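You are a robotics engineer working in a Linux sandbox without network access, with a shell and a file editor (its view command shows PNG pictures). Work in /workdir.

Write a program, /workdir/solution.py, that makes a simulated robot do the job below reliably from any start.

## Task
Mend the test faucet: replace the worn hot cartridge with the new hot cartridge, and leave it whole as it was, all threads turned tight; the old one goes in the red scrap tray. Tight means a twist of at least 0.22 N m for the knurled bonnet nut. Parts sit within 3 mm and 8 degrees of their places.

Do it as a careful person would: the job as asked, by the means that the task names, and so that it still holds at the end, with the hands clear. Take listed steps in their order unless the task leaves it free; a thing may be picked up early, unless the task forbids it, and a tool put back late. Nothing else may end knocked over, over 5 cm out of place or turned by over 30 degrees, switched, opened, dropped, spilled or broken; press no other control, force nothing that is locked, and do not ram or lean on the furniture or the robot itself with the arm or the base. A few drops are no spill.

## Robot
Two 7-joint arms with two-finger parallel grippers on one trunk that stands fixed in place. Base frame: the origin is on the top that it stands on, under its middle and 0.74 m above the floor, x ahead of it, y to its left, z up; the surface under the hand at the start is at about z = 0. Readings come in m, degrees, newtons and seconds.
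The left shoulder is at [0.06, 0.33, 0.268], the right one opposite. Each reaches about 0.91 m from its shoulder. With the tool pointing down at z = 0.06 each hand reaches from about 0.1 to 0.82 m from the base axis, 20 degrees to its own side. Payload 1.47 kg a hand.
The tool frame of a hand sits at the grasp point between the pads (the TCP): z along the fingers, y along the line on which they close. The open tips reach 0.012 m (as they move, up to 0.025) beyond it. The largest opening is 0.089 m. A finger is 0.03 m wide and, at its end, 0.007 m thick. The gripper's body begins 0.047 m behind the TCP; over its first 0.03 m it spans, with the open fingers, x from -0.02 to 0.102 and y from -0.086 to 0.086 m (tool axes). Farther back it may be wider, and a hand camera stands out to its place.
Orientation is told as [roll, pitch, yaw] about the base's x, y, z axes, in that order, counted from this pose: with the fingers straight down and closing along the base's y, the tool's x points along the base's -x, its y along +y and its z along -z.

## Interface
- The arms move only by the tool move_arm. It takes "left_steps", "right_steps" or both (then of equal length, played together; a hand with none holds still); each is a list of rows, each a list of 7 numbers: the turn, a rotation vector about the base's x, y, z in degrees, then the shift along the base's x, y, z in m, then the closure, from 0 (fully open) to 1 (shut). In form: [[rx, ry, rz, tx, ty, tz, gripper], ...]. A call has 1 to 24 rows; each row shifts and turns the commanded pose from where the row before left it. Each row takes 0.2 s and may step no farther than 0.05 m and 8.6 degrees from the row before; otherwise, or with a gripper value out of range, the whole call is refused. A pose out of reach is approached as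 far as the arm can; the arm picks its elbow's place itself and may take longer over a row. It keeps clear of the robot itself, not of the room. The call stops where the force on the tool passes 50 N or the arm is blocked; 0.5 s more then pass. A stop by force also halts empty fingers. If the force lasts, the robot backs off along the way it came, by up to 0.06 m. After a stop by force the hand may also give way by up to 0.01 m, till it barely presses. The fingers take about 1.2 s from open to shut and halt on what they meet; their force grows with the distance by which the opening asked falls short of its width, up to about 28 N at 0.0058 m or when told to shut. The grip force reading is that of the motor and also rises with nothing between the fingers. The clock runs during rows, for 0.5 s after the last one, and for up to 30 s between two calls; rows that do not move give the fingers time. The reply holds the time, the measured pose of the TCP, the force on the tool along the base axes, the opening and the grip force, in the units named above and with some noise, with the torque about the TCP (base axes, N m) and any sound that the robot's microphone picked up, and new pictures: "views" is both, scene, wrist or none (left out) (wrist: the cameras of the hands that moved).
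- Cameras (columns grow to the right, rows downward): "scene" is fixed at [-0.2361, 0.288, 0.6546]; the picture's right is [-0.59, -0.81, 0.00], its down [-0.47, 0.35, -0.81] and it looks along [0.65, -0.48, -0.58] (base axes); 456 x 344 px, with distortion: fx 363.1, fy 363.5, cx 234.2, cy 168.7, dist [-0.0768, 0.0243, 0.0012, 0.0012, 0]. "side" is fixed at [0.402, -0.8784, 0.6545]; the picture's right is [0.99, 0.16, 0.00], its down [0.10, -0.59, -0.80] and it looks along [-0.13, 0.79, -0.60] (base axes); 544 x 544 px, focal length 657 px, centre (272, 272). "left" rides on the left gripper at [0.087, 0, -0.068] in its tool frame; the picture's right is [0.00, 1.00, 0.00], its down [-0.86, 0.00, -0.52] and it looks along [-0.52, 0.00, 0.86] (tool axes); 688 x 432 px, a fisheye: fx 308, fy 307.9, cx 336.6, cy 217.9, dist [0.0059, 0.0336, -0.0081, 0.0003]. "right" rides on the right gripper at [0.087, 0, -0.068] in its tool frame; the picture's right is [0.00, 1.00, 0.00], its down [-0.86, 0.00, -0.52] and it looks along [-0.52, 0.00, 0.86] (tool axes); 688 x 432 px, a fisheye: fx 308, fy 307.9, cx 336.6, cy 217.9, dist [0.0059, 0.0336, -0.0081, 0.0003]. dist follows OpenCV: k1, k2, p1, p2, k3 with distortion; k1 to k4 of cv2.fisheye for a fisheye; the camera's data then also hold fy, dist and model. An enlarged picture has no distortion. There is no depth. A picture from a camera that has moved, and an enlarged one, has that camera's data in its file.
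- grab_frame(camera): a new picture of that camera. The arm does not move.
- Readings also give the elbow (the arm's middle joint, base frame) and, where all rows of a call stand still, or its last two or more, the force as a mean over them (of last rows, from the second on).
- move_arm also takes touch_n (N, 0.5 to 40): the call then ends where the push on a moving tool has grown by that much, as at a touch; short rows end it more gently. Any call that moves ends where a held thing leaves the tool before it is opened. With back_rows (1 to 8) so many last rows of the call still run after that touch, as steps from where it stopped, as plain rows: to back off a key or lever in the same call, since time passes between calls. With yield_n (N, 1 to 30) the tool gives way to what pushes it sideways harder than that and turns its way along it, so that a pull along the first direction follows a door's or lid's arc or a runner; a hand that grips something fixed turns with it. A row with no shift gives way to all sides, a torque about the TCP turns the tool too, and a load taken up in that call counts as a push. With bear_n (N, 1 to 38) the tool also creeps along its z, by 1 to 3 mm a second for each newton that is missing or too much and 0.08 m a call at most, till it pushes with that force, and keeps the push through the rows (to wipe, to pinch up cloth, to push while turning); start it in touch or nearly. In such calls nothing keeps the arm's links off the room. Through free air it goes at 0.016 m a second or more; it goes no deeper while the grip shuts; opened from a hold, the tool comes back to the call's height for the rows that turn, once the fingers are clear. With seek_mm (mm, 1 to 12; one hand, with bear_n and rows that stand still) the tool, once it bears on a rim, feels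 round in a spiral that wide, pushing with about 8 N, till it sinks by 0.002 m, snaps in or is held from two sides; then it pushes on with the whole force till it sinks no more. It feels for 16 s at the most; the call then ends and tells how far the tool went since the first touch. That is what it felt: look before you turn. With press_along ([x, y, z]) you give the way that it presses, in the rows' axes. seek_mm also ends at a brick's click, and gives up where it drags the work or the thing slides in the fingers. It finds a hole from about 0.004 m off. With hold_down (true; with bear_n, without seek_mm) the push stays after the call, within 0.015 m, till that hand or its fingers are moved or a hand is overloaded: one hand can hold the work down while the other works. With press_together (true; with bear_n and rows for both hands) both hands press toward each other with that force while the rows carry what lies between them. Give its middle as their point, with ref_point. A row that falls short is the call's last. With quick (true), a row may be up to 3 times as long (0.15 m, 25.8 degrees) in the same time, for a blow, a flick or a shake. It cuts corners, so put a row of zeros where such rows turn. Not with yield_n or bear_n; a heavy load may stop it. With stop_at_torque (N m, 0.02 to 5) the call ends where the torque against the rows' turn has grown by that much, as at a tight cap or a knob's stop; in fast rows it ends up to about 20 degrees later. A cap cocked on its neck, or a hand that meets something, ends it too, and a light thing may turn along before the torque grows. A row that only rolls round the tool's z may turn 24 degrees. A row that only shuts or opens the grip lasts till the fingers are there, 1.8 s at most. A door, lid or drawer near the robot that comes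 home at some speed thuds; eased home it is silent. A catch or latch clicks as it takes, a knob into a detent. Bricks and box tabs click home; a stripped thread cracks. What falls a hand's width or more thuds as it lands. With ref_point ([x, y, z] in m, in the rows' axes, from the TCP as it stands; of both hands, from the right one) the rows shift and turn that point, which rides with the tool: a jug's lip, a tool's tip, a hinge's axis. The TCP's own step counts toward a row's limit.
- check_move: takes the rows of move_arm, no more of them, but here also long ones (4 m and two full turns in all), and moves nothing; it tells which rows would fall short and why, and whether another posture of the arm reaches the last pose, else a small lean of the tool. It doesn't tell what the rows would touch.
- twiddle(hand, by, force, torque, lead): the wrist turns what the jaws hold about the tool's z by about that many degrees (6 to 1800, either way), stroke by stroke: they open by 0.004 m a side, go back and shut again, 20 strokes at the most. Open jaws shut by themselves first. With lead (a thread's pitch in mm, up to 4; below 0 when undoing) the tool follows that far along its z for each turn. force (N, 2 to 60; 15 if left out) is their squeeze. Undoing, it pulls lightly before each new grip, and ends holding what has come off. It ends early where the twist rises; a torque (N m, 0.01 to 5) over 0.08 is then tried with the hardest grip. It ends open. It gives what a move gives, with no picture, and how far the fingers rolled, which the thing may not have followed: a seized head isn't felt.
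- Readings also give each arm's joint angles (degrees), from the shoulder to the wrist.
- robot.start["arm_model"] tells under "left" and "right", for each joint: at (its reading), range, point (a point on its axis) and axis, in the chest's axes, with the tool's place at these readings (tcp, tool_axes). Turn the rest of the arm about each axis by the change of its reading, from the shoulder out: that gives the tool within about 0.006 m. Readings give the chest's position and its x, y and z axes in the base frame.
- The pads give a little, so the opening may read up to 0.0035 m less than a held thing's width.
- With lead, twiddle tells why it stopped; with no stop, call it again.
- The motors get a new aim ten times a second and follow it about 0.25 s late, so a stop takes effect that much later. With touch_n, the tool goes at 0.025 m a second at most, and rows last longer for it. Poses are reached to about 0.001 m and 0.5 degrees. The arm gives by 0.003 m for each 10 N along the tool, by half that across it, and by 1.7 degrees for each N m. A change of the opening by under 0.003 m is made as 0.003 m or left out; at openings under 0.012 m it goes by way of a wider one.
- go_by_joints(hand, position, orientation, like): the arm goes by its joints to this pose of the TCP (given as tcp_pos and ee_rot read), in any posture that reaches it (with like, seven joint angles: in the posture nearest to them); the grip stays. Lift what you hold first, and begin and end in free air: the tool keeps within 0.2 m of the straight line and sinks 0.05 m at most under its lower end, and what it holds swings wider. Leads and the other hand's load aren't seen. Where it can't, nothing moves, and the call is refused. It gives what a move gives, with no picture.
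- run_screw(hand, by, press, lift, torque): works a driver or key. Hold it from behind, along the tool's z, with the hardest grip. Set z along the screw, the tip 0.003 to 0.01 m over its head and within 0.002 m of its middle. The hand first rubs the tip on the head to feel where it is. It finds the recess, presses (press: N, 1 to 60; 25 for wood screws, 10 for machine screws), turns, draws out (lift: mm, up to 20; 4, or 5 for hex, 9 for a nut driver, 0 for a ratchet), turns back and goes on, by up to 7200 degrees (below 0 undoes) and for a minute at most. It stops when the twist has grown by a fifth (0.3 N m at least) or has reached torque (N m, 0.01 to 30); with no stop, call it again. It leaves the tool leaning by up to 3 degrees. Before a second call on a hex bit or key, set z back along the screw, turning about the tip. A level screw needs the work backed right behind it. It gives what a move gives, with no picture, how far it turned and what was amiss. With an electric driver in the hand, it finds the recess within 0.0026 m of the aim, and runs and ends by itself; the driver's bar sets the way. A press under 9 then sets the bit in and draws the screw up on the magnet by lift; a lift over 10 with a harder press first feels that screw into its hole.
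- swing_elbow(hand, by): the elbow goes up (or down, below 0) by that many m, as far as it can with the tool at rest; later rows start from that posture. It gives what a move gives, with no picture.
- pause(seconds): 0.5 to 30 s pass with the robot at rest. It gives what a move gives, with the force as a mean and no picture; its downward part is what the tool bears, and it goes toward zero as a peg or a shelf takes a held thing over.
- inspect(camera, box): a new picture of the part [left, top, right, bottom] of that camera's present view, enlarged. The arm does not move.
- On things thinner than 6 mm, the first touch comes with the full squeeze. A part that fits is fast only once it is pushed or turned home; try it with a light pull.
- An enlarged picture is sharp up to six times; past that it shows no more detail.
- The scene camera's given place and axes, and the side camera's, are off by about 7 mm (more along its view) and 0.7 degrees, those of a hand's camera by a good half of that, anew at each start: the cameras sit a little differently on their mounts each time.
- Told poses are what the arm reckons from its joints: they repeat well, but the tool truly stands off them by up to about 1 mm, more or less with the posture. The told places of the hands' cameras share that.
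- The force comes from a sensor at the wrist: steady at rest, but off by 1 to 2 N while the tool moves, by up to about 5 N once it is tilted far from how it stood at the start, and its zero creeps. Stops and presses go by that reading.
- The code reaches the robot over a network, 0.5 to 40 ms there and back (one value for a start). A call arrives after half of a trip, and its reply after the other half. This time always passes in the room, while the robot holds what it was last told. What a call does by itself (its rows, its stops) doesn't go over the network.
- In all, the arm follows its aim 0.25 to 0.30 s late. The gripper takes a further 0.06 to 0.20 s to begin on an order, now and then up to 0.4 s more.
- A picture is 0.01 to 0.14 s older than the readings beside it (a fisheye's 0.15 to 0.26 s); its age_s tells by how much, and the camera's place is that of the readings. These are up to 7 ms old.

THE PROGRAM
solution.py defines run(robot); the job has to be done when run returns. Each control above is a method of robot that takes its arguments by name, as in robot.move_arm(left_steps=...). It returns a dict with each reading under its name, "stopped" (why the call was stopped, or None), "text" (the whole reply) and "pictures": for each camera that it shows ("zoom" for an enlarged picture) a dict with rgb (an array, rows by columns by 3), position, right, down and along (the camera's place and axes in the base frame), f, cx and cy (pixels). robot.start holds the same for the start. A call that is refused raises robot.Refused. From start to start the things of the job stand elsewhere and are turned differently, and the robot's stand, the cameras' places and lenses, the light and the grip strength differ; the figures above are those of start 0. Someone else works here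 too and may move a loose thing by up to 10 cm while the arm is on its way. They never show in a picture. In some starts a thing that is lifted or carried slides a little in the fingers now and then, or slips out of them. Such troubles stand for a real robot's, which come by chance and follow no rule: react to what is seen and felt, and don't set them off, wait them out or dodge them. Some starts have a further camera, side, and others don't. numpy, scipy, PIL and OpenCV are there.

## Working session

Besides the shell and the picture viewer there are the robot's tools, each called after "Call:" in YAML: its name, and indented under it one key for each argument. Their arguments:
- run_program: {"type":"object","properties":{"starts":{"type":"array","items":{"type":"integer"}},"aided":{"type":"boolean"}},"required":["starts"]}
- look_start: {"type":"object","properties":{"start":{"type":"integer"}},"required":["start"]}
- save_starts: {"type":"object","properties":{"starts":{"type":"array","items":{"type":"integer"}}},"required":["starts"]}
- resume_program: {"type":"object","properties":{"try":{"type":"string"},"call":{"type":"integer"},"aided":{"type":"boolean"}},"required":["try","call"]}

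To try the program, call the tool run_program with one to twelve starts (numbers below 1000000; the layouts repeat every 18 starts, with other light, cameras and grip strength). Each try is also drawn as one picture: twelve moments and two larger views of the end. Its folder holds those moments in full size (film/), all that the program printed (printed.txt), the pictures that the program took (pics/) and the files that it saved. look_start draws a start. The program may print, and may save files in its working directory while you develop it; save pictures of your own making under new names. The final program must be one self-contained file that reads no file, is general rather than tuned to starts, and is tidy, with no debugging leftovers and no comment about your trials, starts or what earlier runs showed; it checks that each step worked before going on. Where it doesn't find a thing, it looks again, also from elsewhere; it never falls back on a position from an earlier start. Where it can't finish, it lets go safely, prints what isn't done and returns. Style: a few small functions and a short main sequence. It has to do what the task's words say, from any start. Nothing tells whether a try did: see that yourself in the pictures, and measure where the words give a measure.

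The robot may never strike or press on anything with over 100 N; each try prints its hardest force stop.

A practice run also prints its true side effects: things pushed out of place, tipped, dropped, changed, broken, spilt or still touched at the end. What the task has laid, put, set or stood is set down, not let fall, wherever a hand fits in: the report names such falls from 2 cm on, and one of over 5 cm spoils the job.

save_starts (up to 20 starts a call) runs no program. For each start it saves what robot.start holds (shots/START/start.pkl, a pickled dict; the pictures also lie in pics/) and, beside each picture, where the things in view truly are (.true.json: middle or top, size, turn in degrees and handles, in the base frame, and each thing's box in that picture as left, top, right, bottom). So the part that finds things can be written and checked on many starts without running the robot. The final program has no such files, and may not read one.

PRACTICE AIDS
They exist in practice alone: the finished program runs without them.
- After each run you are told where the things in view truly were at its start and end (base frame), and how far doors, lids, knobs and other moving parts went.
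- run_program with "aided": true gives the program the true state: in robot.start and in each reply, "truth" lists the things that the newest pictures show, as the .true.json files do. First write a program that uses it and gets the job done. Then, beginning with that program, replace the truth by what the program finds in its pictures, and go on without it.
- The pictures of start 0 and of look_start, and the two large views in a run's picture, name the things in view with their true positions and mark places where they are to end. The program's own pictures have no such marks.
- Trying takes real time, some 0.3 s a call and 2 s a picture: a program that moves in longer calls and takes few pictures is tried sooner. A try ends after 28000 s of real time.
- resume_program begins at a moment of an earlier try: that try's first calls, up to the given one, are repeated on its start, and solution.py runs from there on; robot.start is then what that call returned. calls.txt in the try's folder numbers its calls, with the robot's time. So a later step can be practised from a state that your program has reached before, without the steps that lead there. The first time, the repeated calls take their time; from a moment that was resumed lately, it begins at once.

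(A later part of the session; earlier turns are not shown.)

```bash
cd /workdir/dev; ls -la; cat build.sh; wc -l *.py; cat a_base.py
```

```text
total 504
drwxr-xr-x 4 agent agent  4096 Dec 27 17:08 .
drwxr-xr-x 9 agent agent  4096 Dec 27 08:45 ..
-rw-r--r-- 1 agent agent 16967 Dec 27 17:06 a_base.py
-rw-r--r-- 1 agent agent 16998 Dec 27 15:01 b_see.py
-rw-r--r-- 1 agent agent 13899 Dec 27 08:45 b_see_v1.py
-rwxr-xr-x 1 agent agent   593 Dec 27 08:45 build.sh
-rw-r--r-- 1 agent agent 32688 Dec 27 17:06 c_job.py
-rw-r--r-- 1 agent agent  1594 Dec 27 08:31 cal.pkl
-rw-r--r-- 1 agent agent  2842 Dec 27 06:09 cam.py
-rw-r--r-- 1 agent agent   458 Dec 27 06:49 data.py
-rw-r--r-- 1 agent agent   638 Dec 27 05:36 e1.py
-rw-r--r-- 1 agent agent  8134 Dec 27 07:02 e10.py
-rw-r--r-- 1 agent agent   777 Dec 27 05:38 e2.py
-rw-r--r-- 1 agent agent   840 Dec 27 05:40 e3.py
-rw-r--r-- 1 agent agent   538 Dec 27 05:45 e4.py
-rw-r--r-- 1 agent agent  1129 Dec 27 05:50 e5.py
-rw-r--r-- 1 agent agent  1323 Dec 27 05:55 e6.py
-rw-r--r-- 1 agent agent   939 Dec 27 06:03 e7.py
-rw-r--r-- 1 agent agent   755 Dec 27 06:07 e8.py
-rw-r--r-- 1 agent agent  1527 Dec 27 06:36 e9.py
-rw-r--r-- 1 agent agent   170 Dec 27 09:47 ed.py
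-rwxr-xr-x 1 agent agent   347 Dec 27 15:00 ev.sh
-rwxr-xr-x 1 agent agent   375 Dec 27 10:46 hem.sh
-rw-r--r-- 1 agent agent  4986 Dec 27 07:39 lib.py
-rw-r--r-- 1 agent agent  3238 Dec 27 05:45 lib0.py
-rw-r--r-- 1 agent agent 12625 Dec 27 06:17 m1.py
-rw-r--r-- 1 agent agent 12351 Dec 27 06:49 m2.py
-rwxr-xr-x 1 agent agent   357 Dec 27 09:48 mk.sh
-rw-r--r-- 1 agent agent 12963 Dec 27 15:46 mock.py
-rw-r--r-- 1 agent agent   166 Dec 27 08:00 o1.txt
-rw-r--r-- 1 agent agent   367 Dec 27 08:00 o2.txt
-rw-r--r-- 1 agent agent 84267 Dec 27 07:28 obs.pkl
drwxr-xr-x 2 agent agent  4096 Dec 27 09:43 old
drwxr-xr-x 2 agent agent  4096 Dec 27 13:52 old2
-rw-r--r-- 1 agent agent  9031 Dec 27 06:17 p1.py
-rw-r--r-- 1 agent agent 10800 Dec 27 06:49 p2.py
-rw-r--r-- 1 agent agent  2427 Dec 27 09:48 rl.py
-rwxr-xr-x 1 agent agent    96 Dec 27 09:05 sh.sh
-rw-r--r-- 1 agent agent   554 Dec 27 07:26 t1.py
-rw-r--r-- 1 agent agent  1386 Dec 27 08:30 t10.py
-rw-r--r-- 1 agent agent   702 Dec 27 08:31 t11.py
-rw-r--r-- 1 agent agent   985 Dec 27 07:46 t12.py
-rw-r--r-- 1 agent agent  1220 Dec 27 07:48 t13.py
-rw-r--r-- 1 agent agent  1041 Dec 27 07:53 t14.py
-rw-r--r-- 1 agent agent   860 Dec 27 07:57 t15.py
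-rw-r--r-- 1 agent agent   631 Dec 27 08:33 t16.py
-rw-r--r-- 1 agent agent  2004 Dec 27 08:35 t17.py
-rw-r--r-- 1 agent agent  1741 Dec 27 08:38 t18.py
-rw-r--r-- 1 agent agent   944 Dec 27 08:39 t19.py
-rw-r--r-- 1 agent agent   252 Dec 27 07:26 t2.py
-rw-r--r-- 1 agent agent   749 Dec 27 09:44 t20.py
-rw-r--r-- 1 agent agent  1151 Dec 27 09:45 t21.py
-rw-r--r-- 1 agent agent   443 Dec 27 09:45 t22.py
-rw-r--r-- 1 agent agent  1400 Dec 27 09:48 t23.py
-rw-r--r-- 1 agent agent   843 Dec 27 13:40 t24.py
-rw-r--r-- 1 agent agent   537 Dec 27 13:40 t25.py
-rw-r--r-- 1 agent agent  1980 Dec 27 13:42 t26.py
-rw-r--r-- 1 agent agent  1615 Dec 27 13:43 t27.py
-rw-r--r-- 1 agent agent  1409 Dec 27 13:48 t28.py
-rw-r--r-- 1 agent agent   411 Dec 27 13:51 t29.py
-rw-r--r-- 1 agent agent   689 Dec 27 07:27 t3.py
-rw-r--r-- 1 agent agent  1322 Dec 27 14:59 t30.py
-rw-r--r-- 1 agent agent   590 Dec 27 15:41 t31.py
-rw-r--r-- 1 agent agent   557 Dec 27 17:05 t32.py
-rw-r--r-- 1 agent agent  1775 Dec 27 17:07 t33.py
-rw-r--r-- 1 agent agent  1198 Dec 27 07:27 t4.py
-rw-r--r-- 1 agent agent  1823 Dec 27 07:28 t5.py
-rw-r--r-- 1 agent agent  1145 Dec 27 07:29 t6.py
-rw-r--r-- 1 agent agent  2659 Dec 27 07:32 t7.py
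-rw-r--r-- 1 agent agent   906 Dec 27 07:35 t8.py
-rw-r--r-- 1 agent agent   886 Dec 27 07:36 t9.py
-rw-r--r-- 1 agent agent   984 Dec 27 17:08 x_drop.py
-rw-r--r-- 1 agent agent  1480 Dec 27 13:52 z_dev.py
#!/bin/bash
# build.sh dev [extra] | final
cd /workdir/dev
if [ "$1" = final ]; then
  cat a_base.py b_see.py c_job.py | grep -v '#DEV' | python -c "
import sys,re
s=sys.stdin.read()
s=s.replace('keep(self.arm, self.arm.robot.grab_frame(camera=self.arm.side))','self.arm.robot.grab_frame(camera=self.arm.side)').replace('keep(arm, arm.robot.inspect(camera=arm.side, box=box))','arm.robot.inspect(camera=arm.side, box=box)')
sys.stdout.write(s)" > ../solution.py
else
  cat a_base.py b_see.py c_job.py z_dev.py $2 > ../solution.py
fi
python -m py_compile ../solution.py && wc -l ../solution.py
   356 a_base.py
   285 b_see.py
   233 b_see_v1.py
   603 c_job.py
    50 cam.py
    10 data.py
    20 e1.py
   141 e10.py
    20 e2.py
    24 e3.py
    16 e4.py
    35 e5.py
    37 e6.py
    18 e7.py
    19 e8.py
    28 e9.py
     6 ed.py
    87 lib.py
    61 lib0.py
   263 m1.py
   255 m2.py
   166 mock.py
   161 p1.py
   198 p2.py
    38 rl.py
    11 t1.py
    20 t10.py
    11 t11.py
    17 t12.py
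    28 t13.py
    22 t14.py
    18 t15.py
    11 t16.py
    40 t17.py
    27 t18.py
    14 t19.py
     7 t2.py
    15 t20.py
    16 t21.py
     8 t22.py
    26 t23.py
    11 t24.py
    11 t25.py
    28 t26.py
    21 t27.py
    21 t28.py
     7 t29.py
    13 t3.py
    19 t30.py
     9 t31.py
    10 t32.py
    20 t33.py
    20 t4.py
    26 t5.py
    20 t6.py
    40 t7.py
    15 t8.py
    15 t9.py
    22 x_drop.py
    22 z_dev.py
  3771 total
"""Mends the test faucet: strips the hot valve, scraps the worn cartridge, and rebuilds the valve round the new one.

A hand pose is (x, y, z, yaw, tilt), the tilt being about the level line on which the jaws close.
The faucet's frame stands under the hot valve, with u toward the cold valve and v toward the leaflet.
"""
import contextlib
import itertools

import cv2
import numpy as np
from scipy.optimize import least_squares
from scipy.spatial import cKDTree
from scipy.spatial.transform import Rotation

UP = np.array([0.0, 0.0, 1.0])
OPEN = 0.089


class Trouble(Exception):
    """A step did not work."""


class NoWay(Trouble):
    """The arm has no clear way to where it should go."""


# ---------------------------------------------------------------- geometry

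def wrap(angle, period=360.0):
    return (angle + period / 2) % period - period / 2


def heading(angle):
    angle = np.radians(angle)
    return np.stack([np.cos(angle), np.sin(angle), np.zeros_like(angle)], -1)


def bearing(vector):
    return np.degrees(np.arctan2(vector[..., 1], vector[..., 0]))


def length(vectors):
    return np.linalg.norm(vectors, axis=-1)


def unit(vectors):
    return vectors / (length(vectors)[..., None] + 1e-12)


def grid(*ranges):
    return np.stack(np.meshgrid(*ranges, indexing="ij"), -1).reshape(-1, len(ranges))


def pose(point, yaw, tilt=0.0):
    return np.array([*point, yaw, tilt], float)


def shifted(p, shift):
    return p + np.r_[shift, 0, 0]


def tool_axes(p):
    return Rotation.from_euler("yz", np.asarray(p)[..., [4, 3]], degrees=True).as_matrix() * [-1, 1, -1]


def backed(p, distance):
    """The pose drawn back along the fingers."""
    return shifted(p, -distance * tool_axes(p)[:, 2])


def through(stops, step=0.025, turn=8.0):
    """Poses in short steps along straight lines through the stops."""
    path = [stops[0]]
    for a, b in zip(stops, stops[1:]):
        count = int(np.ceil(max(length((b - a)[:3]) / step, length((b - a)[3:]) / turn) - 1e-6))
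        path += list(np.linspace(a, b, count + 1)[1:])


def rod_distance(points, a, b, radius):
    a, along = np.asarray(a), np.subtract(b, a)
    share = np.clip((points - a) @ along / (along @ along + 1e-12), 0, 1)
    return length(points - a - share[..., None] * along) - radius


def box_distance(points, middle, half):
    beyond = np.abs(points - middle) - half
    return length(np.maximum(beyond, 0)) + np.minimum(beyond.max(-1), 0)


class Frame:
    """An upright frame on the table."""

    def __init__(self, origin, yaw):
        self.origin, self.yaw = np.array([origin[0], origin[1], 0.0]), yaw
        self.axes = np.array([heading(yaw), heading(yaw + 90), UP])

    def world(self, points):
        return self.origin + np.asarray(points) @ self.axes

    def local(self, points):
        return (points - self.origin) @ self.axes.T


# ---------------------------------------------------------------- the room and the arms

BOARD = ((0.1, 0.003, 0.0), (0.163, 0.053, 0.03))
TRAY = ((0.0, 0.0, 0.0), (0.06, 0.045, 0.022))
SPOUT = [(0.1, 0.012, 0.03), (0.1, 0.012, 0.11), (0.1, -0.005, 0.136), (0.1, -0.07, 0.149), (0.1, -0.096, 0.115)]
FAUCET_RODS = [((0.2, 0, 0), (0.2, 0, 0.095), 0.027), ((0.1, 0.012, 0), (0.1, 0.012, 0.035), 0.023),
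               *[(a, b, 0.013) for a, b in zip(SPOUT, SPOUT[1:])]]
ROBOT_RODS = [((0, 0, 0), (0, 0, 0.06), 0.055), ((0.045, 0, 0.1), (-0.07, 0, 0.1), 0.035),
              ((-0.01, 0, 0.1), (-0.2, 0, 0.9), 0.03), *[((0.06, y, 0), (0.06, y, 0.3), 0.055) for y in (0.33, -0.33)]]
WALL = 0.42
SKIN = 0.004


class Room:
    """What is known to stand on the table. A rod is (end, end, radius); that of a part is a skin thicker than the part."""

    def __init__(self):
        self.faucet = self.leaflet = self.tray = None
        self.rods = {}

    def on_board(self, points):
        return box_distance(self.faucet.local(points * [1, 1, 0]), *BOARD) < 0

    def in_tray(self, points):
        return box_distance(self.tray.local(points * [1, 1, 0]), *TRAY) < 0

    def floor(self, points):
        """The height of the surface under each point."""
        return 0.03 * self.on_board(points) + 0.004 * self.in_tray(points)

    def standing(self):
        """The rods of the parts that stand on the table."""
        return [(a, b, radius) for a, b, radius in self.rods.values() if 0 < a[2] < 0.03]

    def perch(self, points):
        """The height at which a falling thing is stopped at each point: by the floor, or by a part that stands there."""
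        tops = [(a[2] + b[2]) * (length((points - a)[..., :2]) < radius - SKIN) for a, b, radius in self.standing()]
        return np.max([self.floor(points), *tops], 0)

    def stacked(self, point):
        """The names of the things that stand in one pile with the point."""
        return [name for name, (a, b, radius) in self.rods.items() if a[2] < 0.2 and length(((a + b) / 2 - point)[:2]) < radius - SKIN]

    def distance(self, points, skip=()):
        """From each point to the nearest thing, the table and the things named in skip left out."""
        found = [rod_distance(points, *rod) for rod in ROBOT_RODS]
        found += [rod_distance(points, *rod) for name, rod in self.rods.items() if name not in skip]
        if self.faucet:
            local = self.faucet.local(points)
            found += [WALL - local[..., 1]] + [rod_distance(local, *rod) for rod in FAUCET_RODS]
            found += [box_distance(local, *BOARD)] * ("board" not in skip)
        if self.leaflet:
            u, v, z = np.moveaxis(self.leaflet.local(points), -1, 0)
            found.append(np.max([np.abs(u) - 0.21, z - 0.265, 0.5 * z - 0.866 * v, v - 0.195], 0))
        if self.tray and "tray" not in skip:
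            found.append(box_distance(self.tray.local(points), *TRAY))
        return np.min(found, 0)


def tip_reach(width):
    return np.interp(width, [0, 0.02, 0.043, 0.055, 0.07, OPEN], [0.0247, 0.0253, 0.024, 0.0222, 0.0189, 0.0126])


def hand_balls(width):
    """The hand and its camera as balls (x, y, z, radius) in the tool frame."""
    y, z = width / 2, tip_reach(width)
    side = [(x, y + 0.004, z - 0.005, 0.005) for x in (-0.01, 0, 0.01)]
    side += [(x, y + 0.007, z - back, 0.009) for x in (-0.007, 0.007) for back in (0.018, 0.033)]
    side += [(0, y + 0.016, z - 0.05, 0.014), (0, y + 0.03, z - 0.072, 0.014),
             (0, 0.028, -0.073, 0.027), (0, 0.015, -0.115, 0.042)]
    middle = [(0, 0, -0.073, 0.027), (0, 0, -0.165, 0.045), (0, 0, -0.22, 0.055), (0.092, 0, -0.078, 0.026),
              (0.06, 0, -0.105, 0.016), (-0.044, 0, -0.095, 0.024), (-0.044, 0, -0.12, 0.024)]
    return np.r_[side, np.multiply(side, [1, -1, 1, 1]), middle]


def over_table(p, width):
    """How high the lowest point of the hand is at this pose."""
    balls = hand_balls(width)
    return np.min(p[2] + balls[:, :3] @ tool_axes(p)[2] - balls[:, 3])


def kept_over(p, height, width):
    """The pose, raised as far as it takes to have all of the hand over this height."""
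    return shifted(p, UP * max(0, height - over_table(p, width)))


class Arm:
    """One arm: its readings, its plain moves, and its ways round the things in the room."""

    def __init__(self, robot, side, room):
        self.robot, self.side, self.room = robot, side, room
        self.model = {name: np.array(value, float) for name, value in robot.start["arm_model"][side].items()}
        self.chest = np.array(robot.start["chest position"])
        self.base = (self.chest + self.model["point"][0]) * [1, 1, 0]
        self.closure, self.load, self.heard = 0.0, np.zeros((0, 4)), []
        self.whim, self.random = 0, np.random.default_rng(0)
        self.read(robot.start)
        self.aim = self.pose

    def read(self, reply):
        names = "joint angles", "width", "wrist_force", "ft_torque", "tcp_pos", "ee_rot"
        self.joints, self.width, self.force, self.torque, point, angles = (np.array(reply[f"{self.side}_{n}"]) for n in names)
        self.axes = Rotation.from_euler("xyz", angles, degrees=True).as_matrix() * [-1, 1, -1]
        yaw = bearing(self.axes[:, 1]) - 90
        self.pose = pose(point, yaw, np.degrees(np.arctan2(-self.axes[:, 2] @ heading(yaw), -self.axes[2, 2])))
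        self.text = reply["text"]
        self.heard += [line for line in self.text.split("\n") if line.startswith("heard")]
        log(self, reply)  #DEV

    def rows(self, path):
        poses = np.r_[[self.aim], path]
        axes = tool_axes(poses)
        turns = Rotation.from_matrix(axes[1:] @ axes[:-1].transpose(0, 2, 1)).as_rotvec(degrees=True)
        return {self.side + "_steps": np.c_[turns, np.diff(poses[:, :3], axis=0), np.full(len(path), self.closure)].tolist()}

    def play(self, path, **options):
        """Runs along the poses. True if a touch that the options ask for ended it; any other stop is trouble."""
        for first in range(0, len(path), 24):
            part = path[first:first + 24]
            reply = self.robot.move_arm(**self.rows(part), **options)
            self.read(reply)
            why = reply["stopped"] or ("out of reach" if "out of reach" in self.text else None)
            self.aim = self.pose if why or "bear_n" in options else part[-1]
            if why and ("was asked" in why or "torque" in why or "seek_mm" in options) and "left the tool" not in why:
                return True
            if why:
                raise Trouble(why)
        return False

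    def move(self, goal, step=0.02, turn=8.0, **options):
        goal = pose(goal[:3], self.aim[3] + wrap(goal[3] - self.aim[3]), goal[4])
        return self.play(through([self.aim, goal], step, turn)[1:], **options)

    def rise(self, height, step=0.02, **options):
        return self.move(shifted(self.aim, UP * height), step, **options)

    def stay(self, rows=2, **options):
        return self.play(np.array([self.aim] * rows), **options)

    def jaws(self, width):
        self.closure = 1 - min(width, OPEN) / OPEN
        self.stay()

    def chain(self, joints):
        """The tool's place and axes, and each joint's point and axis, at these joint angles."""
        model = self.model
        turns = Rotation.from_rotvec(model["axis"] * (joints - model["at"])[:, None], degrees=True).as_matrix()
        axes, shift, points, lines = np.eye(3), self.chest, [], []
        for point, line, turn in zip(model["point"], model["axis"], turns):
            points.append(axes @ point + shift)
            lines.append(axes @ line)
            axes = axes @ turn
            shift = points[-1] - axes @ point
        return axes @ model["tcp"] + shift, axes @ model["tool_axes"].T, np.array(points), np.array(lines)

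    def follows(self, path):
        """Whether the arm can run the path with its joints off their limits, its elbow up and its forearm clear."""
        joints, links = self.joints, []
        low, high = self.model["range"].T + [[8, 8, 95, 3, 85, 107, 12], [-8, -8, -95, -3, -85, -8, -12]]
        low, high = np.minimum(low, joints - 1), np.maximum(high, joints + 1)
        for p, wanted in zip(path, tool_axes(path)):
            for _ in range(7):
                tcp, axes, points, lines = self.chain(joints)
                miss = np.r_[p[:3] - tcp, 0.3 * Rotation.from_matrix(wanted @ axes.T).as_rotvec()]
                if length(miss) < 0.002:
                    break
                slope = np.c_[np.cross(lines, tcp - points), 0.3 * lines].T
                joints = joints + np.degrees(slope.T @ np.linalg.solve(slope @ slope.T + 1e-4 * np.eye(6), miss))
            if length(miss) >= 0.002 or (joints < low).any() or (joints > high).any():
                WHY['conv' if length(miss) >= 0.002 else 'j%s' % (np.nonzero((joints < low) | (joints > high))[0] + 1)] += 1  #DEV
                return False
            links.append(np.linspace(points[5], points[3], 4))
        links = np.array(links)
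        spare = np.minimum(self.room.distance(links) - 0.06, links[..., 2] - [0.12, 0.18, 0.24, 0.36]).min(1)
        self.ends = joints  #DEV
        WHY['forearm'] += int(spare.min() < min(0, spare[0] - 0.005))  #DEV
        return spare.min() >= min(0, spare[0] - 0.005)

    def strain(self, p):
        """How awkward a pose is for the arm: the wrist too near, too far, back by the mast or wound up."""
        wrist = backed(p, 0.27)[:3]
        reach, twist = length((wrist - self.base)[:2]), abs(wrap(p[3] - bearing(wrist - self.base) - 180))
        return 1000 * max(0, 0.28 - reach, reach - 0.62, 0.12 - wrist[0]) + max(0, twist + abs(p[4]) - 115)

    def allowed(self, path):
        """Whether the robot finds the path within reach and clear of its own body."""
        keep = np.unique(np.linspace(0, len(path) - 1, 24).round().astype(int))
        text = self.robot.check_move(**self.rows(path[keep]))["text"]
        if "short" in text: say('   check:', text[:200]); WHY['check'] += 1  #DEV
        return "short" not in text

    def clearance(self, path, skip=(), width=None):
        """For each pose, the gap between the hand with its load and the things in the room."""
        balls = np.r_[hand_balls(width or self.width), self.load]
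        points = path[:, None, :3] + balls[:, :3] @ tool_axes(path).transpose(0, 2, 1)
        return (self.room.distance(points, skip) - balls[:, 3]).min(1)

    def crossings(self, goal):
        """Clear ways to a pose, the lowest first: up, across (straight or round the arm's base) and down."""
        start, top = self.aim, max(self.aim[2], goal[2])
        turn = wrap(goal[3] - start[3])
        spokes = np.array([start[:3], goal[:3]]) - self.base
        first, last = bearing(spokes)
        bow = self.base + heading(first + wrap(last - first) / 2) * max(*length(spokes[:, :2]), 0.3)
        heights = [top] + [h for h in (0.12, 0.16, 0.2, 0.24, 0.3, 0.36) if h > top + 0.01]
        for height, spin, bowed in itertools.product(heights, (turn, turn - np.copysign(360, turn)), (0, 1)):
            a, b = pose([*start[:2], height], *start[3:]), pose([*goal[:2], height], start[3] + spin, goal[4])
            path = through([start, a, *[pose([*bow[:2], height], *(a + b)[3:] / 2)] * bowed, b, pose(goal[:3], *b[3:])])
            gaps = self.clearance(path)
            needed = [gaps[end] - 0.002 + 0.15 * length(path[:, :3] - path[end, :3]) for end in (0, -1)]
            if (gaps >= np.minimum(0.02, np.minimum(*needed))).all() and min(over_table(p, self.width) for p in path) > 0.005:
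                yield path

    def rank(self, options, skip=(), width=None):
        """Options are (cost, poses). The poses of those that keep the hand clear, the best first, give or take the whim."""
        ranked = []
        for cost, stops in options:
            gap = self.clearance(through(stops), skip, width).min()
            if gap > 0.001:
                cost += np.interp(gap, [0, 0.005, 0.015], [120, 40, 0]) + max(map(self.strain, stops))
                ranked.append((cost + 0.1 * abs(wrap(stops[0][3] - self.aim[3])) + self.whim * self.random.random(), stops))
        return [stops for _, stops in sorted(ranked, key=lambda option: option[0])[:60]]

    def route(self, options, skip=(), width=None):
        """Goes to the first pose of the best option that can be run to its end; returns its poses, or None."""
        WHY.clear(); began = time.time()  #DEV
        if 25 < abs(self.joints[2]) < 90:
            self.read(self.robot.swing_elbow(hand=self.side, by=0.3))
        for stops in self.rank(options, skip, width):
            WHY['ranked'] += 1  #DEV
            for path in itertools.islice(self.crossings(stops[0]), 10):
                stops = np.add(stops, [0, 0, 0, path[-1, 3] - stops[0][3], 0])
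                whole = np.r_[path, through(stops)]
                if self.follows(whole) and self.allowed(whole):
                    say('   route', len(path), 'top %.2f' % path[:, 2].max(), 'plan %.1fs' % (time.time() - began), stops[-1].round(3).tolist(), 'no. %d' % WHY['ranked'], self.ends.round().tolist())  #DEV
                    self.play(path[1:])
                    return stops
        say('   no way', dict(WHY), self.aim, self.joints)  #DEV
        return None

    def travel(self, options, skip=(), width=None):
        """Takes a route; if there is none from here, works up toward the open air over the valve and tries from there."""
        hub = self.room.faucet.origin + 0.3 * UP
        for _ in range(4):
            stops = self.route(options, skip, width)
            if stops is not None:
                return stops
            places = [hub, *(self.aim[:3] + grid([-0.07, 0, 0.07], [-0.07, 0, 0.07], [0, 0.07]))]
            ways = [(3000 * length(place - hub), [pose(place, self.aim[3] + turn)]) for place in places for turn in (0, -90, 90, 180)]
            if length(self.aim[:3] - hub) < 0.02 or not self.rank(options, skip, width) or self.route(ways) is None:
                break
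        raise NoWay("the arm has no clear way there")
```

```bash
cd /workdir/dev; cat b_see.py
```

```text
# ---------------------------------------------------------------- pictures

class View:
    """A picture with its camera, set right by the mount's error (a shift and a turn in the camera's axes)."""

    def __init__(self, picture, mount=np.zeros(6)):
        self.picture, self.fields, self.window = picture, {}, lambda points: True
        self.tones = np.log(picture["rgb"].astype(np.float32) + 20)
        self.fisheye, self.focus = picture.get("model") == "fisheye", picture["f"]
        self.remount(mount)

    def remount(self, mount):
        told = np.array([self.picture[name] for name in ("right", "down", "along")])
        self.axes, self.eye = Rotation.from_rotvec(mount[3:]).as_matrix() @ told, self.picture["position"] + mount[:3] @ told
        return self

    def project(self, points):
        x, y, depth = np.moveaxis(np.float32(points - self.eye) @ np.float32(self.axes.T), -1, 0)
        off = np.hypot(x, y) + 1e-9
        bent = np.arctan2(off, depth) if self.fisheye else off / np.maximum(depth, 1e-3)
        terms = np.float32([1, *self.picture.get("dist", [])][:5 if self.fisheye else 3])
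        scale = self.focus * bent / off * np.polyval(terms[::-1], np.minimum(bent * bent, 2))
        return np.stack([self.picture["cx"] - 0.5 + scale * x, self.picture["cy"] - 0.5 + scale * y], -1)

    def sample(self, image, pixels):
        """The values of an image of the picture's size at these pixels; zero outside it."""
        rows = np.resize(np.float32(pixels), (pixels.size // 2048 + 1, 1024, 2))
        values = cv2.remap(image, rows, None, cv2.INTER_LINEAR).reshape(rows.size // 2, -1)
        return values[:pixels.size // 2].reshape(*pixels.shape[:-1], -1)

    def shows(self, points, margin=5):
        pixels = self.project(points)
        return ((pixels > margin) & (pixels < np.subtract(self.tones.shape[1::-1], margin))).all(-1)

    def tint(self, points, colour):
        """By how much one of red, green and blue outweighs the others at the points."""
        tones = self.sample(self.tones, self.project(points))
        return 1.5 * tones[..., colour] - 0.5 * tones.sum(-1)

    def edges(self, blur):
        """At each pixel the doubled angle of the edge there, as a vector that is about 1 long on any clear edge."""
        if not self.fields:
            image = cv2.GaussianBlur(self.tones, (0, 0), 0.7 if self.fisheye else 1.2)
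            field = np.square(cv2.Sobel(image, -1, 1, 0) + 1j * cv2.Sobel(image, -1, 0, 1)).sum(-1)
            size = np.sqrt(np.abs(field)) + 1e-3
            ridge = cv2.morphologyEx(size, cv2.MORPH_TOPHAT, np.ones((13, 13)))
            field *= (ridge / size) ** 2 / (cv2.dilate(size, np.ones((3, 3))) ** 2 + 8 * np.median(size) ** 2)
            self.fields[0] = np.float32(np.dstack([field.real, field.imag]))
        if blur not in self.fields:
            self.fields = {0: self.fields[0], blur: cv2.GaussianBlur(self.fields[0], (0, 0), blur) * float(np.hypot(1, blur / 1.3))}
        return self.fields[blur]

    def match(self, points, tangents, shown, slack, wary=0):
        """For each set of points, how well edges through them lie on those of the picture, give or take slack metres.

        Matches that all run one way, as any straight edge offers them, lose the share wary of their worth.
        """
        blur = slack * self.focus / np.median(length(points[:, 0] - self.eye))
        pixels = self.project(points)
        ways = (self.project(points + 0.001 * tangents) - pixels) @ np.complex64([1, 1j])
        field = self.sample(self.edges(2 ** (round(2 * np.log2(blur)) / 2) if blur > 0.6 else 0), pixels)
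        sizes, ways = np.abs(ways), ways / (ways.conj() + 1e-9)
        weights = sizes * (shown & self.window(points))
        agree = weights * np.clip(-field[..., 0] * ways.real - field[..., 1] * ways.imag, -1, 1)
        return (agree.sum(-1) - wary * np.abs((agree * ways).sum(-1))) / np.maximum(weights.sum(-1), 0.45 * sizes.sum(-1))


CAMERA = np.array([0.087, 0, -0.068])


class Eye:
    """The camera on a hand."""

    def __init__(self, arm):
        self.arm, self.mount = arm, np.zeros(6)
        self.first, self.place, self.axes = View(arm.robot.start["pictures"][arm.side]), arm.pose[:3], arm.axes

    def wide(self):
        self.arm.stay()
        return View(keep(self.arm, self.arm.robot.grab_frame(camera=self.arm.side))["pictures"][self.arm.side], self.mount)

    def close(self, point, radius=0.045):
        """An enlarged view of the ball round the point."""
        arm, first = self.arm, self.first.remount(self.mount)
        arm.stay()
        point = self.place + self.axes @ arm.axes.T @ (point - arm.pose[:3])
        half, size = first.focus * radius / length(point - first.eye), np.array(first.tones.shape[1::-1])
        pixel = np.clip(first.project(point), 20, size - 20)
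        box = np.r_[np.maximum(pixel - half, 0), np.minimum(pixel + half, size)].round().astype(int).tolist()
        return View(keep(arm, arm.robot.inspect(camera=arm.side, box=box))["pictures"]["zoom"], self.mount)


def climb(score, spread, slack, rounds=14):
    """The numbers near zero that score best, and their score; score takes many sets of them and a shrinking slack."""
    random, middle, scatter = np.random.default_rng(0), np.zeros(len(spread)), np.eye(len(spread))
    for now in np.geomspace(*slack, rounds):
        tries = random.multivariate_normal(middle, scatter, 150)
        best = tries[np.argsort(-score(tries * spread, now))[:12]]
        middle, scatter = best.mean(0), 0.25 * scatter + 0.45 * (best - middle).T @ (best - middle) / len(best)
    return middle * spread, score(middle[None] * spread, slack[1])[0]


def square_to(axis):
    """Two unit vectors square to the axis and to each other."""
    return np.linalg.svd([axis])[2][1:]


def peaks(points, scores, apart, count):
    """The indices of the best points that lie apart from each other."""
    scores, found = scores.copy(), []
    while len(found) < count and (scores > 0).any():
        found.append(np.argmax(scores))
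        scores[length(points - points[found[-1]]) < apart] = 0
    return found


def faucet_guesses(view):
    """Faucet frames, each with its merit, from pairs of a red and a blue cap at the knobs' height and distance."""
    xs, ys = np.arange(-0.1, 0.9, 0.002), np.arange(-0.7, 0.7, 0.002)
    points, reach = grid(xs, ys, [0.108]), length(grid(*[np.arange(-9, 10) * 0.002] * 2)).reshape(19, 19)
    cap, ring = reach < 0.008, (reach > 0.012) & (reach < 0.018)
    spots = []
    for colour in (0, 2):
        tint = view.tint(points, colour).reshape(len(xs), len(ys))
        merit = (cv2.filter2D(tint, -1, cap / cap.sum()) - cv2.dilate(tint, np.uint8(ring))).ravel() * view.shows(points)
        spots.append([(merit[i], points[i]) for i in peaks(points, merit, 0.02, 6)])
    return [(min(red, blue), Frame(hot, bearing(cold - hot))) for (red, hot), (blue, cold) in itertools.product(*spots)
            if abs(length(cold - hot) - 0.2) < 0.015]


def change(before, after, points):
    """How much the colour at the points differs between two rounds of views from the same poses."""
    found = []
    for pair in zip(before, after):
        old, new = (view.sample(cv2.GaussianBlur(view.tones, (0, 0), 1.5), view.project(points)) for view in pair)
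        shown = pair[0].shows(points) & pair[1].shows(points)
        found.append(length(new - old - np.median((new - old)[shown], 0)) * shown)
    return np.sort(found, 0)[-2]


def find_tray(views):
    """The frame of the red tray, from the view that shows it most nearly at its size; None if none does."""
    xs, ys = np.arange(-0.2, 1.0, 0.003), np.arange(-0.9, 0.9, 0.003)
    points, found = grid(xs, ys, [0.018]), []
    for view in views:
        tint = view.tint(points, 0)
        red = np.uint8(tint > np.median(tint[view.shows(points)]) + 0.5).reshape(len(xs), len(ys))
        red = cv2.morphologyEx(red, cv2.MORPH_OPEN, np.ones((5, 5)))
        for i in peaks(points, cv2.blur(np.float32(red), (25, 25)).ravel() - 0.5, 0.12, 3):
            middle, (a, b), yaw = cv2.minAreaRect(np.float32(points[(red.ravel() > 0) & (length(points - points[i]) < 0.1), :2]))
            found.append((np.hypot(max(a, b) - 0.12, min(a, b) - 0.09), Frame(middle, yaw if a > b else yaw + 90)))
    miss, tray = min(found, key=lambda entry: entry[0], default=(1, None))
    return tray if miss < 0.025 else None


def find_leaflet(views, faucet):
    """The frame of the leaflet behind the faucet, from its lower edge and its leaning sides."""
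    edge = np.linspace(0.05, 0.95, 14)[:, None]
    side, foot = np.array([0, 0.153, 0.265]), np.array([0.42, 0, 0])
    points = np.r_[edge * side - foot / 2, edge * side + foot / 2, (edge - 0.5) * foot]
    tangents = unit(np.repeat([side, side, foot], len(edge), 0))
    origins, found = faucet.world(grid(np.arange(-0.15, 0.4, 0.006), np.arange(0.06, 0.3, 0.006), [0])), []
    for yaw in faucet.yaw + np.arange(-24, 25, 2):
        axes = Frame(faucet.origin, yaw).axes
        scores = sum(view.match(origins[:, None] + points @ axes, tangents @ axes, np.ones(len(points), bool), 0.003) for view in views)
        found.append((scores.max(), Frame(origins[scores.argmax()], yaw)))
    return max(found, key=lambda entry: entry[0])[1]


def clutter(views, points):
    """How full of edges the pictures are at the points: the least of the views that show each, 1 where none does."""
    seen = [np.where(view.shows(points, 15), view.sample(cv2.GaussianBlur(length(view.edges(0)), (0, 0), 6), view.project(points))[:, 0], 1)
            for view in views]
    return np.min(seen, 0)


# ---------------------------------------------------------------- the parts

WARY = 0.6


class Shape:
    """A round part, in mm. Rims: (radius, height, slopes of the faces that meet there). Walls: (radius, from, to).

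    Marks are the lines that show its spin, which repeat after period degrees.
    """

    def __init__(self, height, radius, rims, walls, marks=(), period=15):
        self.height, self.radius, self.rims, self.walls = height / 1000, radius / 1000, rims, walls
        self.marks, self.period = marks, period

    def rise(self, axis, way=UP):
        """How high the part's middle is over what it rests on, or how far the part reaches another way."""
        return self.height / 2 * abs(axis @ way) + self.radius * length(np.cross(axis, way))

    def outline(self, middles, axes, eye, gap):
        """Points, gap mm apart, on the edges of the part at each place; their tangents; which of them the eye sees."""
        rims = [(*rim, turn) for rim in self.rims for turn in np.linspace(0, 2 * np.pi, int(6.3 * rim[0] / gap) + 4)[1:]]
        walls = [(r, z, 0, 0, side) for r, low, high in self.walls for z in np.arange(low + gap / 4, high, gap) for side in (-1, 1)]
        r, z, *slopes, turn = np.array(rims + walls).T
        r, z, wall = r / 1000, z / 1000 - self.height / 2, np.arange(len(r)) >= len(rims)
        above = ((eye - middles) * axes).sum(-1)[:, None]
        aside = eye - middles - above * axes
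        far, frames = length(aside)[:, None], np.stack([unit(aside), np.cross(axes, unit(aside)), axes], 1)
        turn = np.where(wall, turn * np.arccos(np.minimum(r / (far + 1e-9), 1)), turn)
        cos, sin, zero = np.cos(turn), np.sin(turn), np.zeros_like(turn)
        facing = [np.cos(slope) * (far * cos - r) + np.sin(slope) * (above - z) > 0 for slope in np.radians(slopes)]
        points = middles[:, None] + np.stack([r * cos, r * sin, z + zero], -1) @ frames
        tangents = np.where(wall[:, None], UP, np.stack([-sin, cos, zero], -1)) @ frames
        return points, tangents, np.where(wall, far > 0.4 * np.abs(above), facing[0] | facing[1])

    def scores(self, views, middles, axes, slack, wary=0):
        """For each view, how well the part fits at each of these places."""
        lots = np.array_split(np.stack(np.broadcast_arrays(middles, axes)), len(middles) // 500 + 1, 1)
        return np.hstack([[view.match(*self.outline(*lot, view.eye, 2 + 2000 * slack), slack, wary) for view in views] for lot in lots])

    def fit(self, views, middle, axis, shifts, tilts=(), slack=(0.0015, 0.0002), rounds=14, wary=0):
        """Moves the part by any mix of the shifts, and its axis by the tilts, to fit the views: middle, axis and score."""
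        moves = np.array([[*shift, 0, 0, 0] for shift in shifts] + [[0, 0, 0, *tilt] for tilt in tilts])
        placed = lambda mixes: (middle + mixes @ moves[:, :3], unit(axis + mixes @ moves[:, 3:]))
        mix, score = climb(lambda mixes, now: self.scores(views, *placed(mixes), now, wary).mean(0), np.ones(len(moves)), slack, rounds)
        return *placed(mix), score

    def search(self, views, middles, axes, pitch, moves, loose=False):
        """The best fit that starts from any of these places, which lie pitch apart. It may move, and if loose also tilt."""
        axes, wary, slack = np.broadcast_to(axes, middles.shape), WARY * loose, pitch / 2
        scores = self.scores(views, middles, axes, slack, wary).mean(0)
        fits = [self.fit(views, middles[i], axes[i], slack * moves, 0.1 * square_to(axes[i]) if loose else (), (slack, 0.0003), 8, wary)
                for i in peaks(np.c_[middles, 0.02 * axes], scores + 1, 2.7 * pitch, 10 if loose else 3)]
        return max(fits, key=lambda fit: fit[2])

    def spin(self, views, middle, axis, guess):
        """The part's own x axis: of the directions that fit its marks, the one nearest to the guess."""
        turns = np.arange(-self.period / 2, self.period / 2, 0.5) if self.marks else np.zeros(1)
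        xs = Rotation.from_rotvec(np.outer(turns, axis), degrees=True).apply(unit(np.cross(np.cross(axis, guess), axis) + 1e-6))
        if not self.marks:
            return xs[0]
        frames = np.stack([xs, np.cross(axis, xs), np.broadcast_to(axis, xs.shape)], 1)
        starts, ends = (np.concatenate([line[part] for line in self.marks]) for part in (slice(-1), slice(1, None)))
        points, tangents = middle + ((starts + ends) / 2000 - UP * self.height / 2) @ frames, unit(ends - starts) @ frames
        normals = (unit(starts * [1, 1, 0]) + 0.6 * UP * (starts[:, 2:] > 20)) @ frames
        return xs[np.argmax(sum(view.match(points, tangents, normals @ unit(view.eye - middle) > -0.3, 0.0002) for view in views))]


AROUND = np.arange(0, 361, 2.5)
FLUTES = [heading(AROUND) * (22.9 - 1.2 * heading(8 * AROUND)[:, :1]) + UP * z for z in (5, 21.3)]
LUGS = [np.linspace(a, b, 7) * [side, end, 1] for side in (-1, 1) for end in (-1, 1) for a, b in (
    ((2, 9.5, 22.6), (2, 13.5, 22.6)), ((2, 13.5, 22.6), (2, 13.5, 17)), ((2, 13.5, 22.6), (0, 13.5, 22.6)), ((2, 13.5, 17), (0, 13.5, 17)))]
KNOB = Shape(31, 23, [(9, 30.5, 90, 90), (11, 30.3, 90, 90), (20.1, 27.3, 90, 30), (17.8, 0, -90, -90), (6.3, 0, -90, -90)],
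             [(23, 6, 22)], FLUTES, 45)
SLEEVE = Shape(35, 24, [(7.4, 35, 90, 90), (21.1, 35, 90, 20), (23.1, 29, 20, 0), (23.1, 4.7, 0, 0), (25, 2.7, 45, 0),
                        (25, -0.4, 0, -90), (21.5, -0.4, -90, -90)], [(23.2, 6, 29)])
NUT = Shape(17, 19.5, [(6.8, 17, 90, 90), (18.7, 17, 90, 0), (19.2, -1.5, 0, -90), (16.9, -1.5, -90, -90)], [(19.5, 0, 16)])
CARTRIDGE = Shape(56, 10, [(3.4, 56, 90, 90), (6, 41.5, 90, 0), (9.7, 22.6, 90, 0), *[(9.6, z, 0, 0) for z in (14, 9, 6.6, 4)],
                           (8.5, 0, -45, -90)], [(9.7, 2, 22), (6, 24, 41), (4.3, 42, 55)], LUGS, 180)
KNOBS = np.array([[0, 0, 0.0925], [0.2, 0, 0.0925]])


def calibrate(views, faucet):
    """The error of the camera's mount and the faucet's frame, from the two knobs as these views show them."""
    sights = []
    for view, (k, knob) in itertools.product(views, enumerate(faucet.world(KNOBS))):
        if view.shows(knob, 30):
            ray = unit(knob - view.eye)
            across = unit(np.cross(ray, view.axes[1]))
            frame = np.array([across, np.cross(ray, across), ray])
            middle, _, score = KNOB.fit([view], knob, UP, frame * [[0.004], [0.004], [0.006]], slack=(0.003, 0.0002))
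            weights = 1 / np.array([0.0003, 0.0003, 0.01 if view.fisheye else 0.0005])
            sights += [(view, k, view.axes @ (middle - view.eye), weights[:, None] * frame @ view.axes.T)] * int(score > 0.3)
    if len(sights) < 4 or len({k for _, k, _, _ in sights}) < 2:
        raise Trouble("the knobs do not show")

    def misses(x):
        knobs = Frame(x[6:8], x[8]).world(KNOBS)
        errors = [weights @ (view.remount(x[:6]).axes @ (knobs[k] - view.eye) - seen) for view, k, seen, weights in sights]
        return np.r_[np.ravel(errors), x[:6] / [0.003, 0.003, 0.007, 0.004, 0.004, 0.004]]

    r = least_squares(misses, [0, 0, 0, 0, 0, 0, *faucet.origin[:2], faucet.yaw], loss="soft_l1")
    x = r.x
    say('cal', len(sights), 'rms %.2f' % np.sqrt(np.mean(r.fun ** 2)), (x[:3] * 1000).round(1), np.degrees(x[3:6]).round(2))  #DEV
    for view in views:
        view.remount(x[:6])
    return x[:6], Frame(x[6:8], x[8])
```

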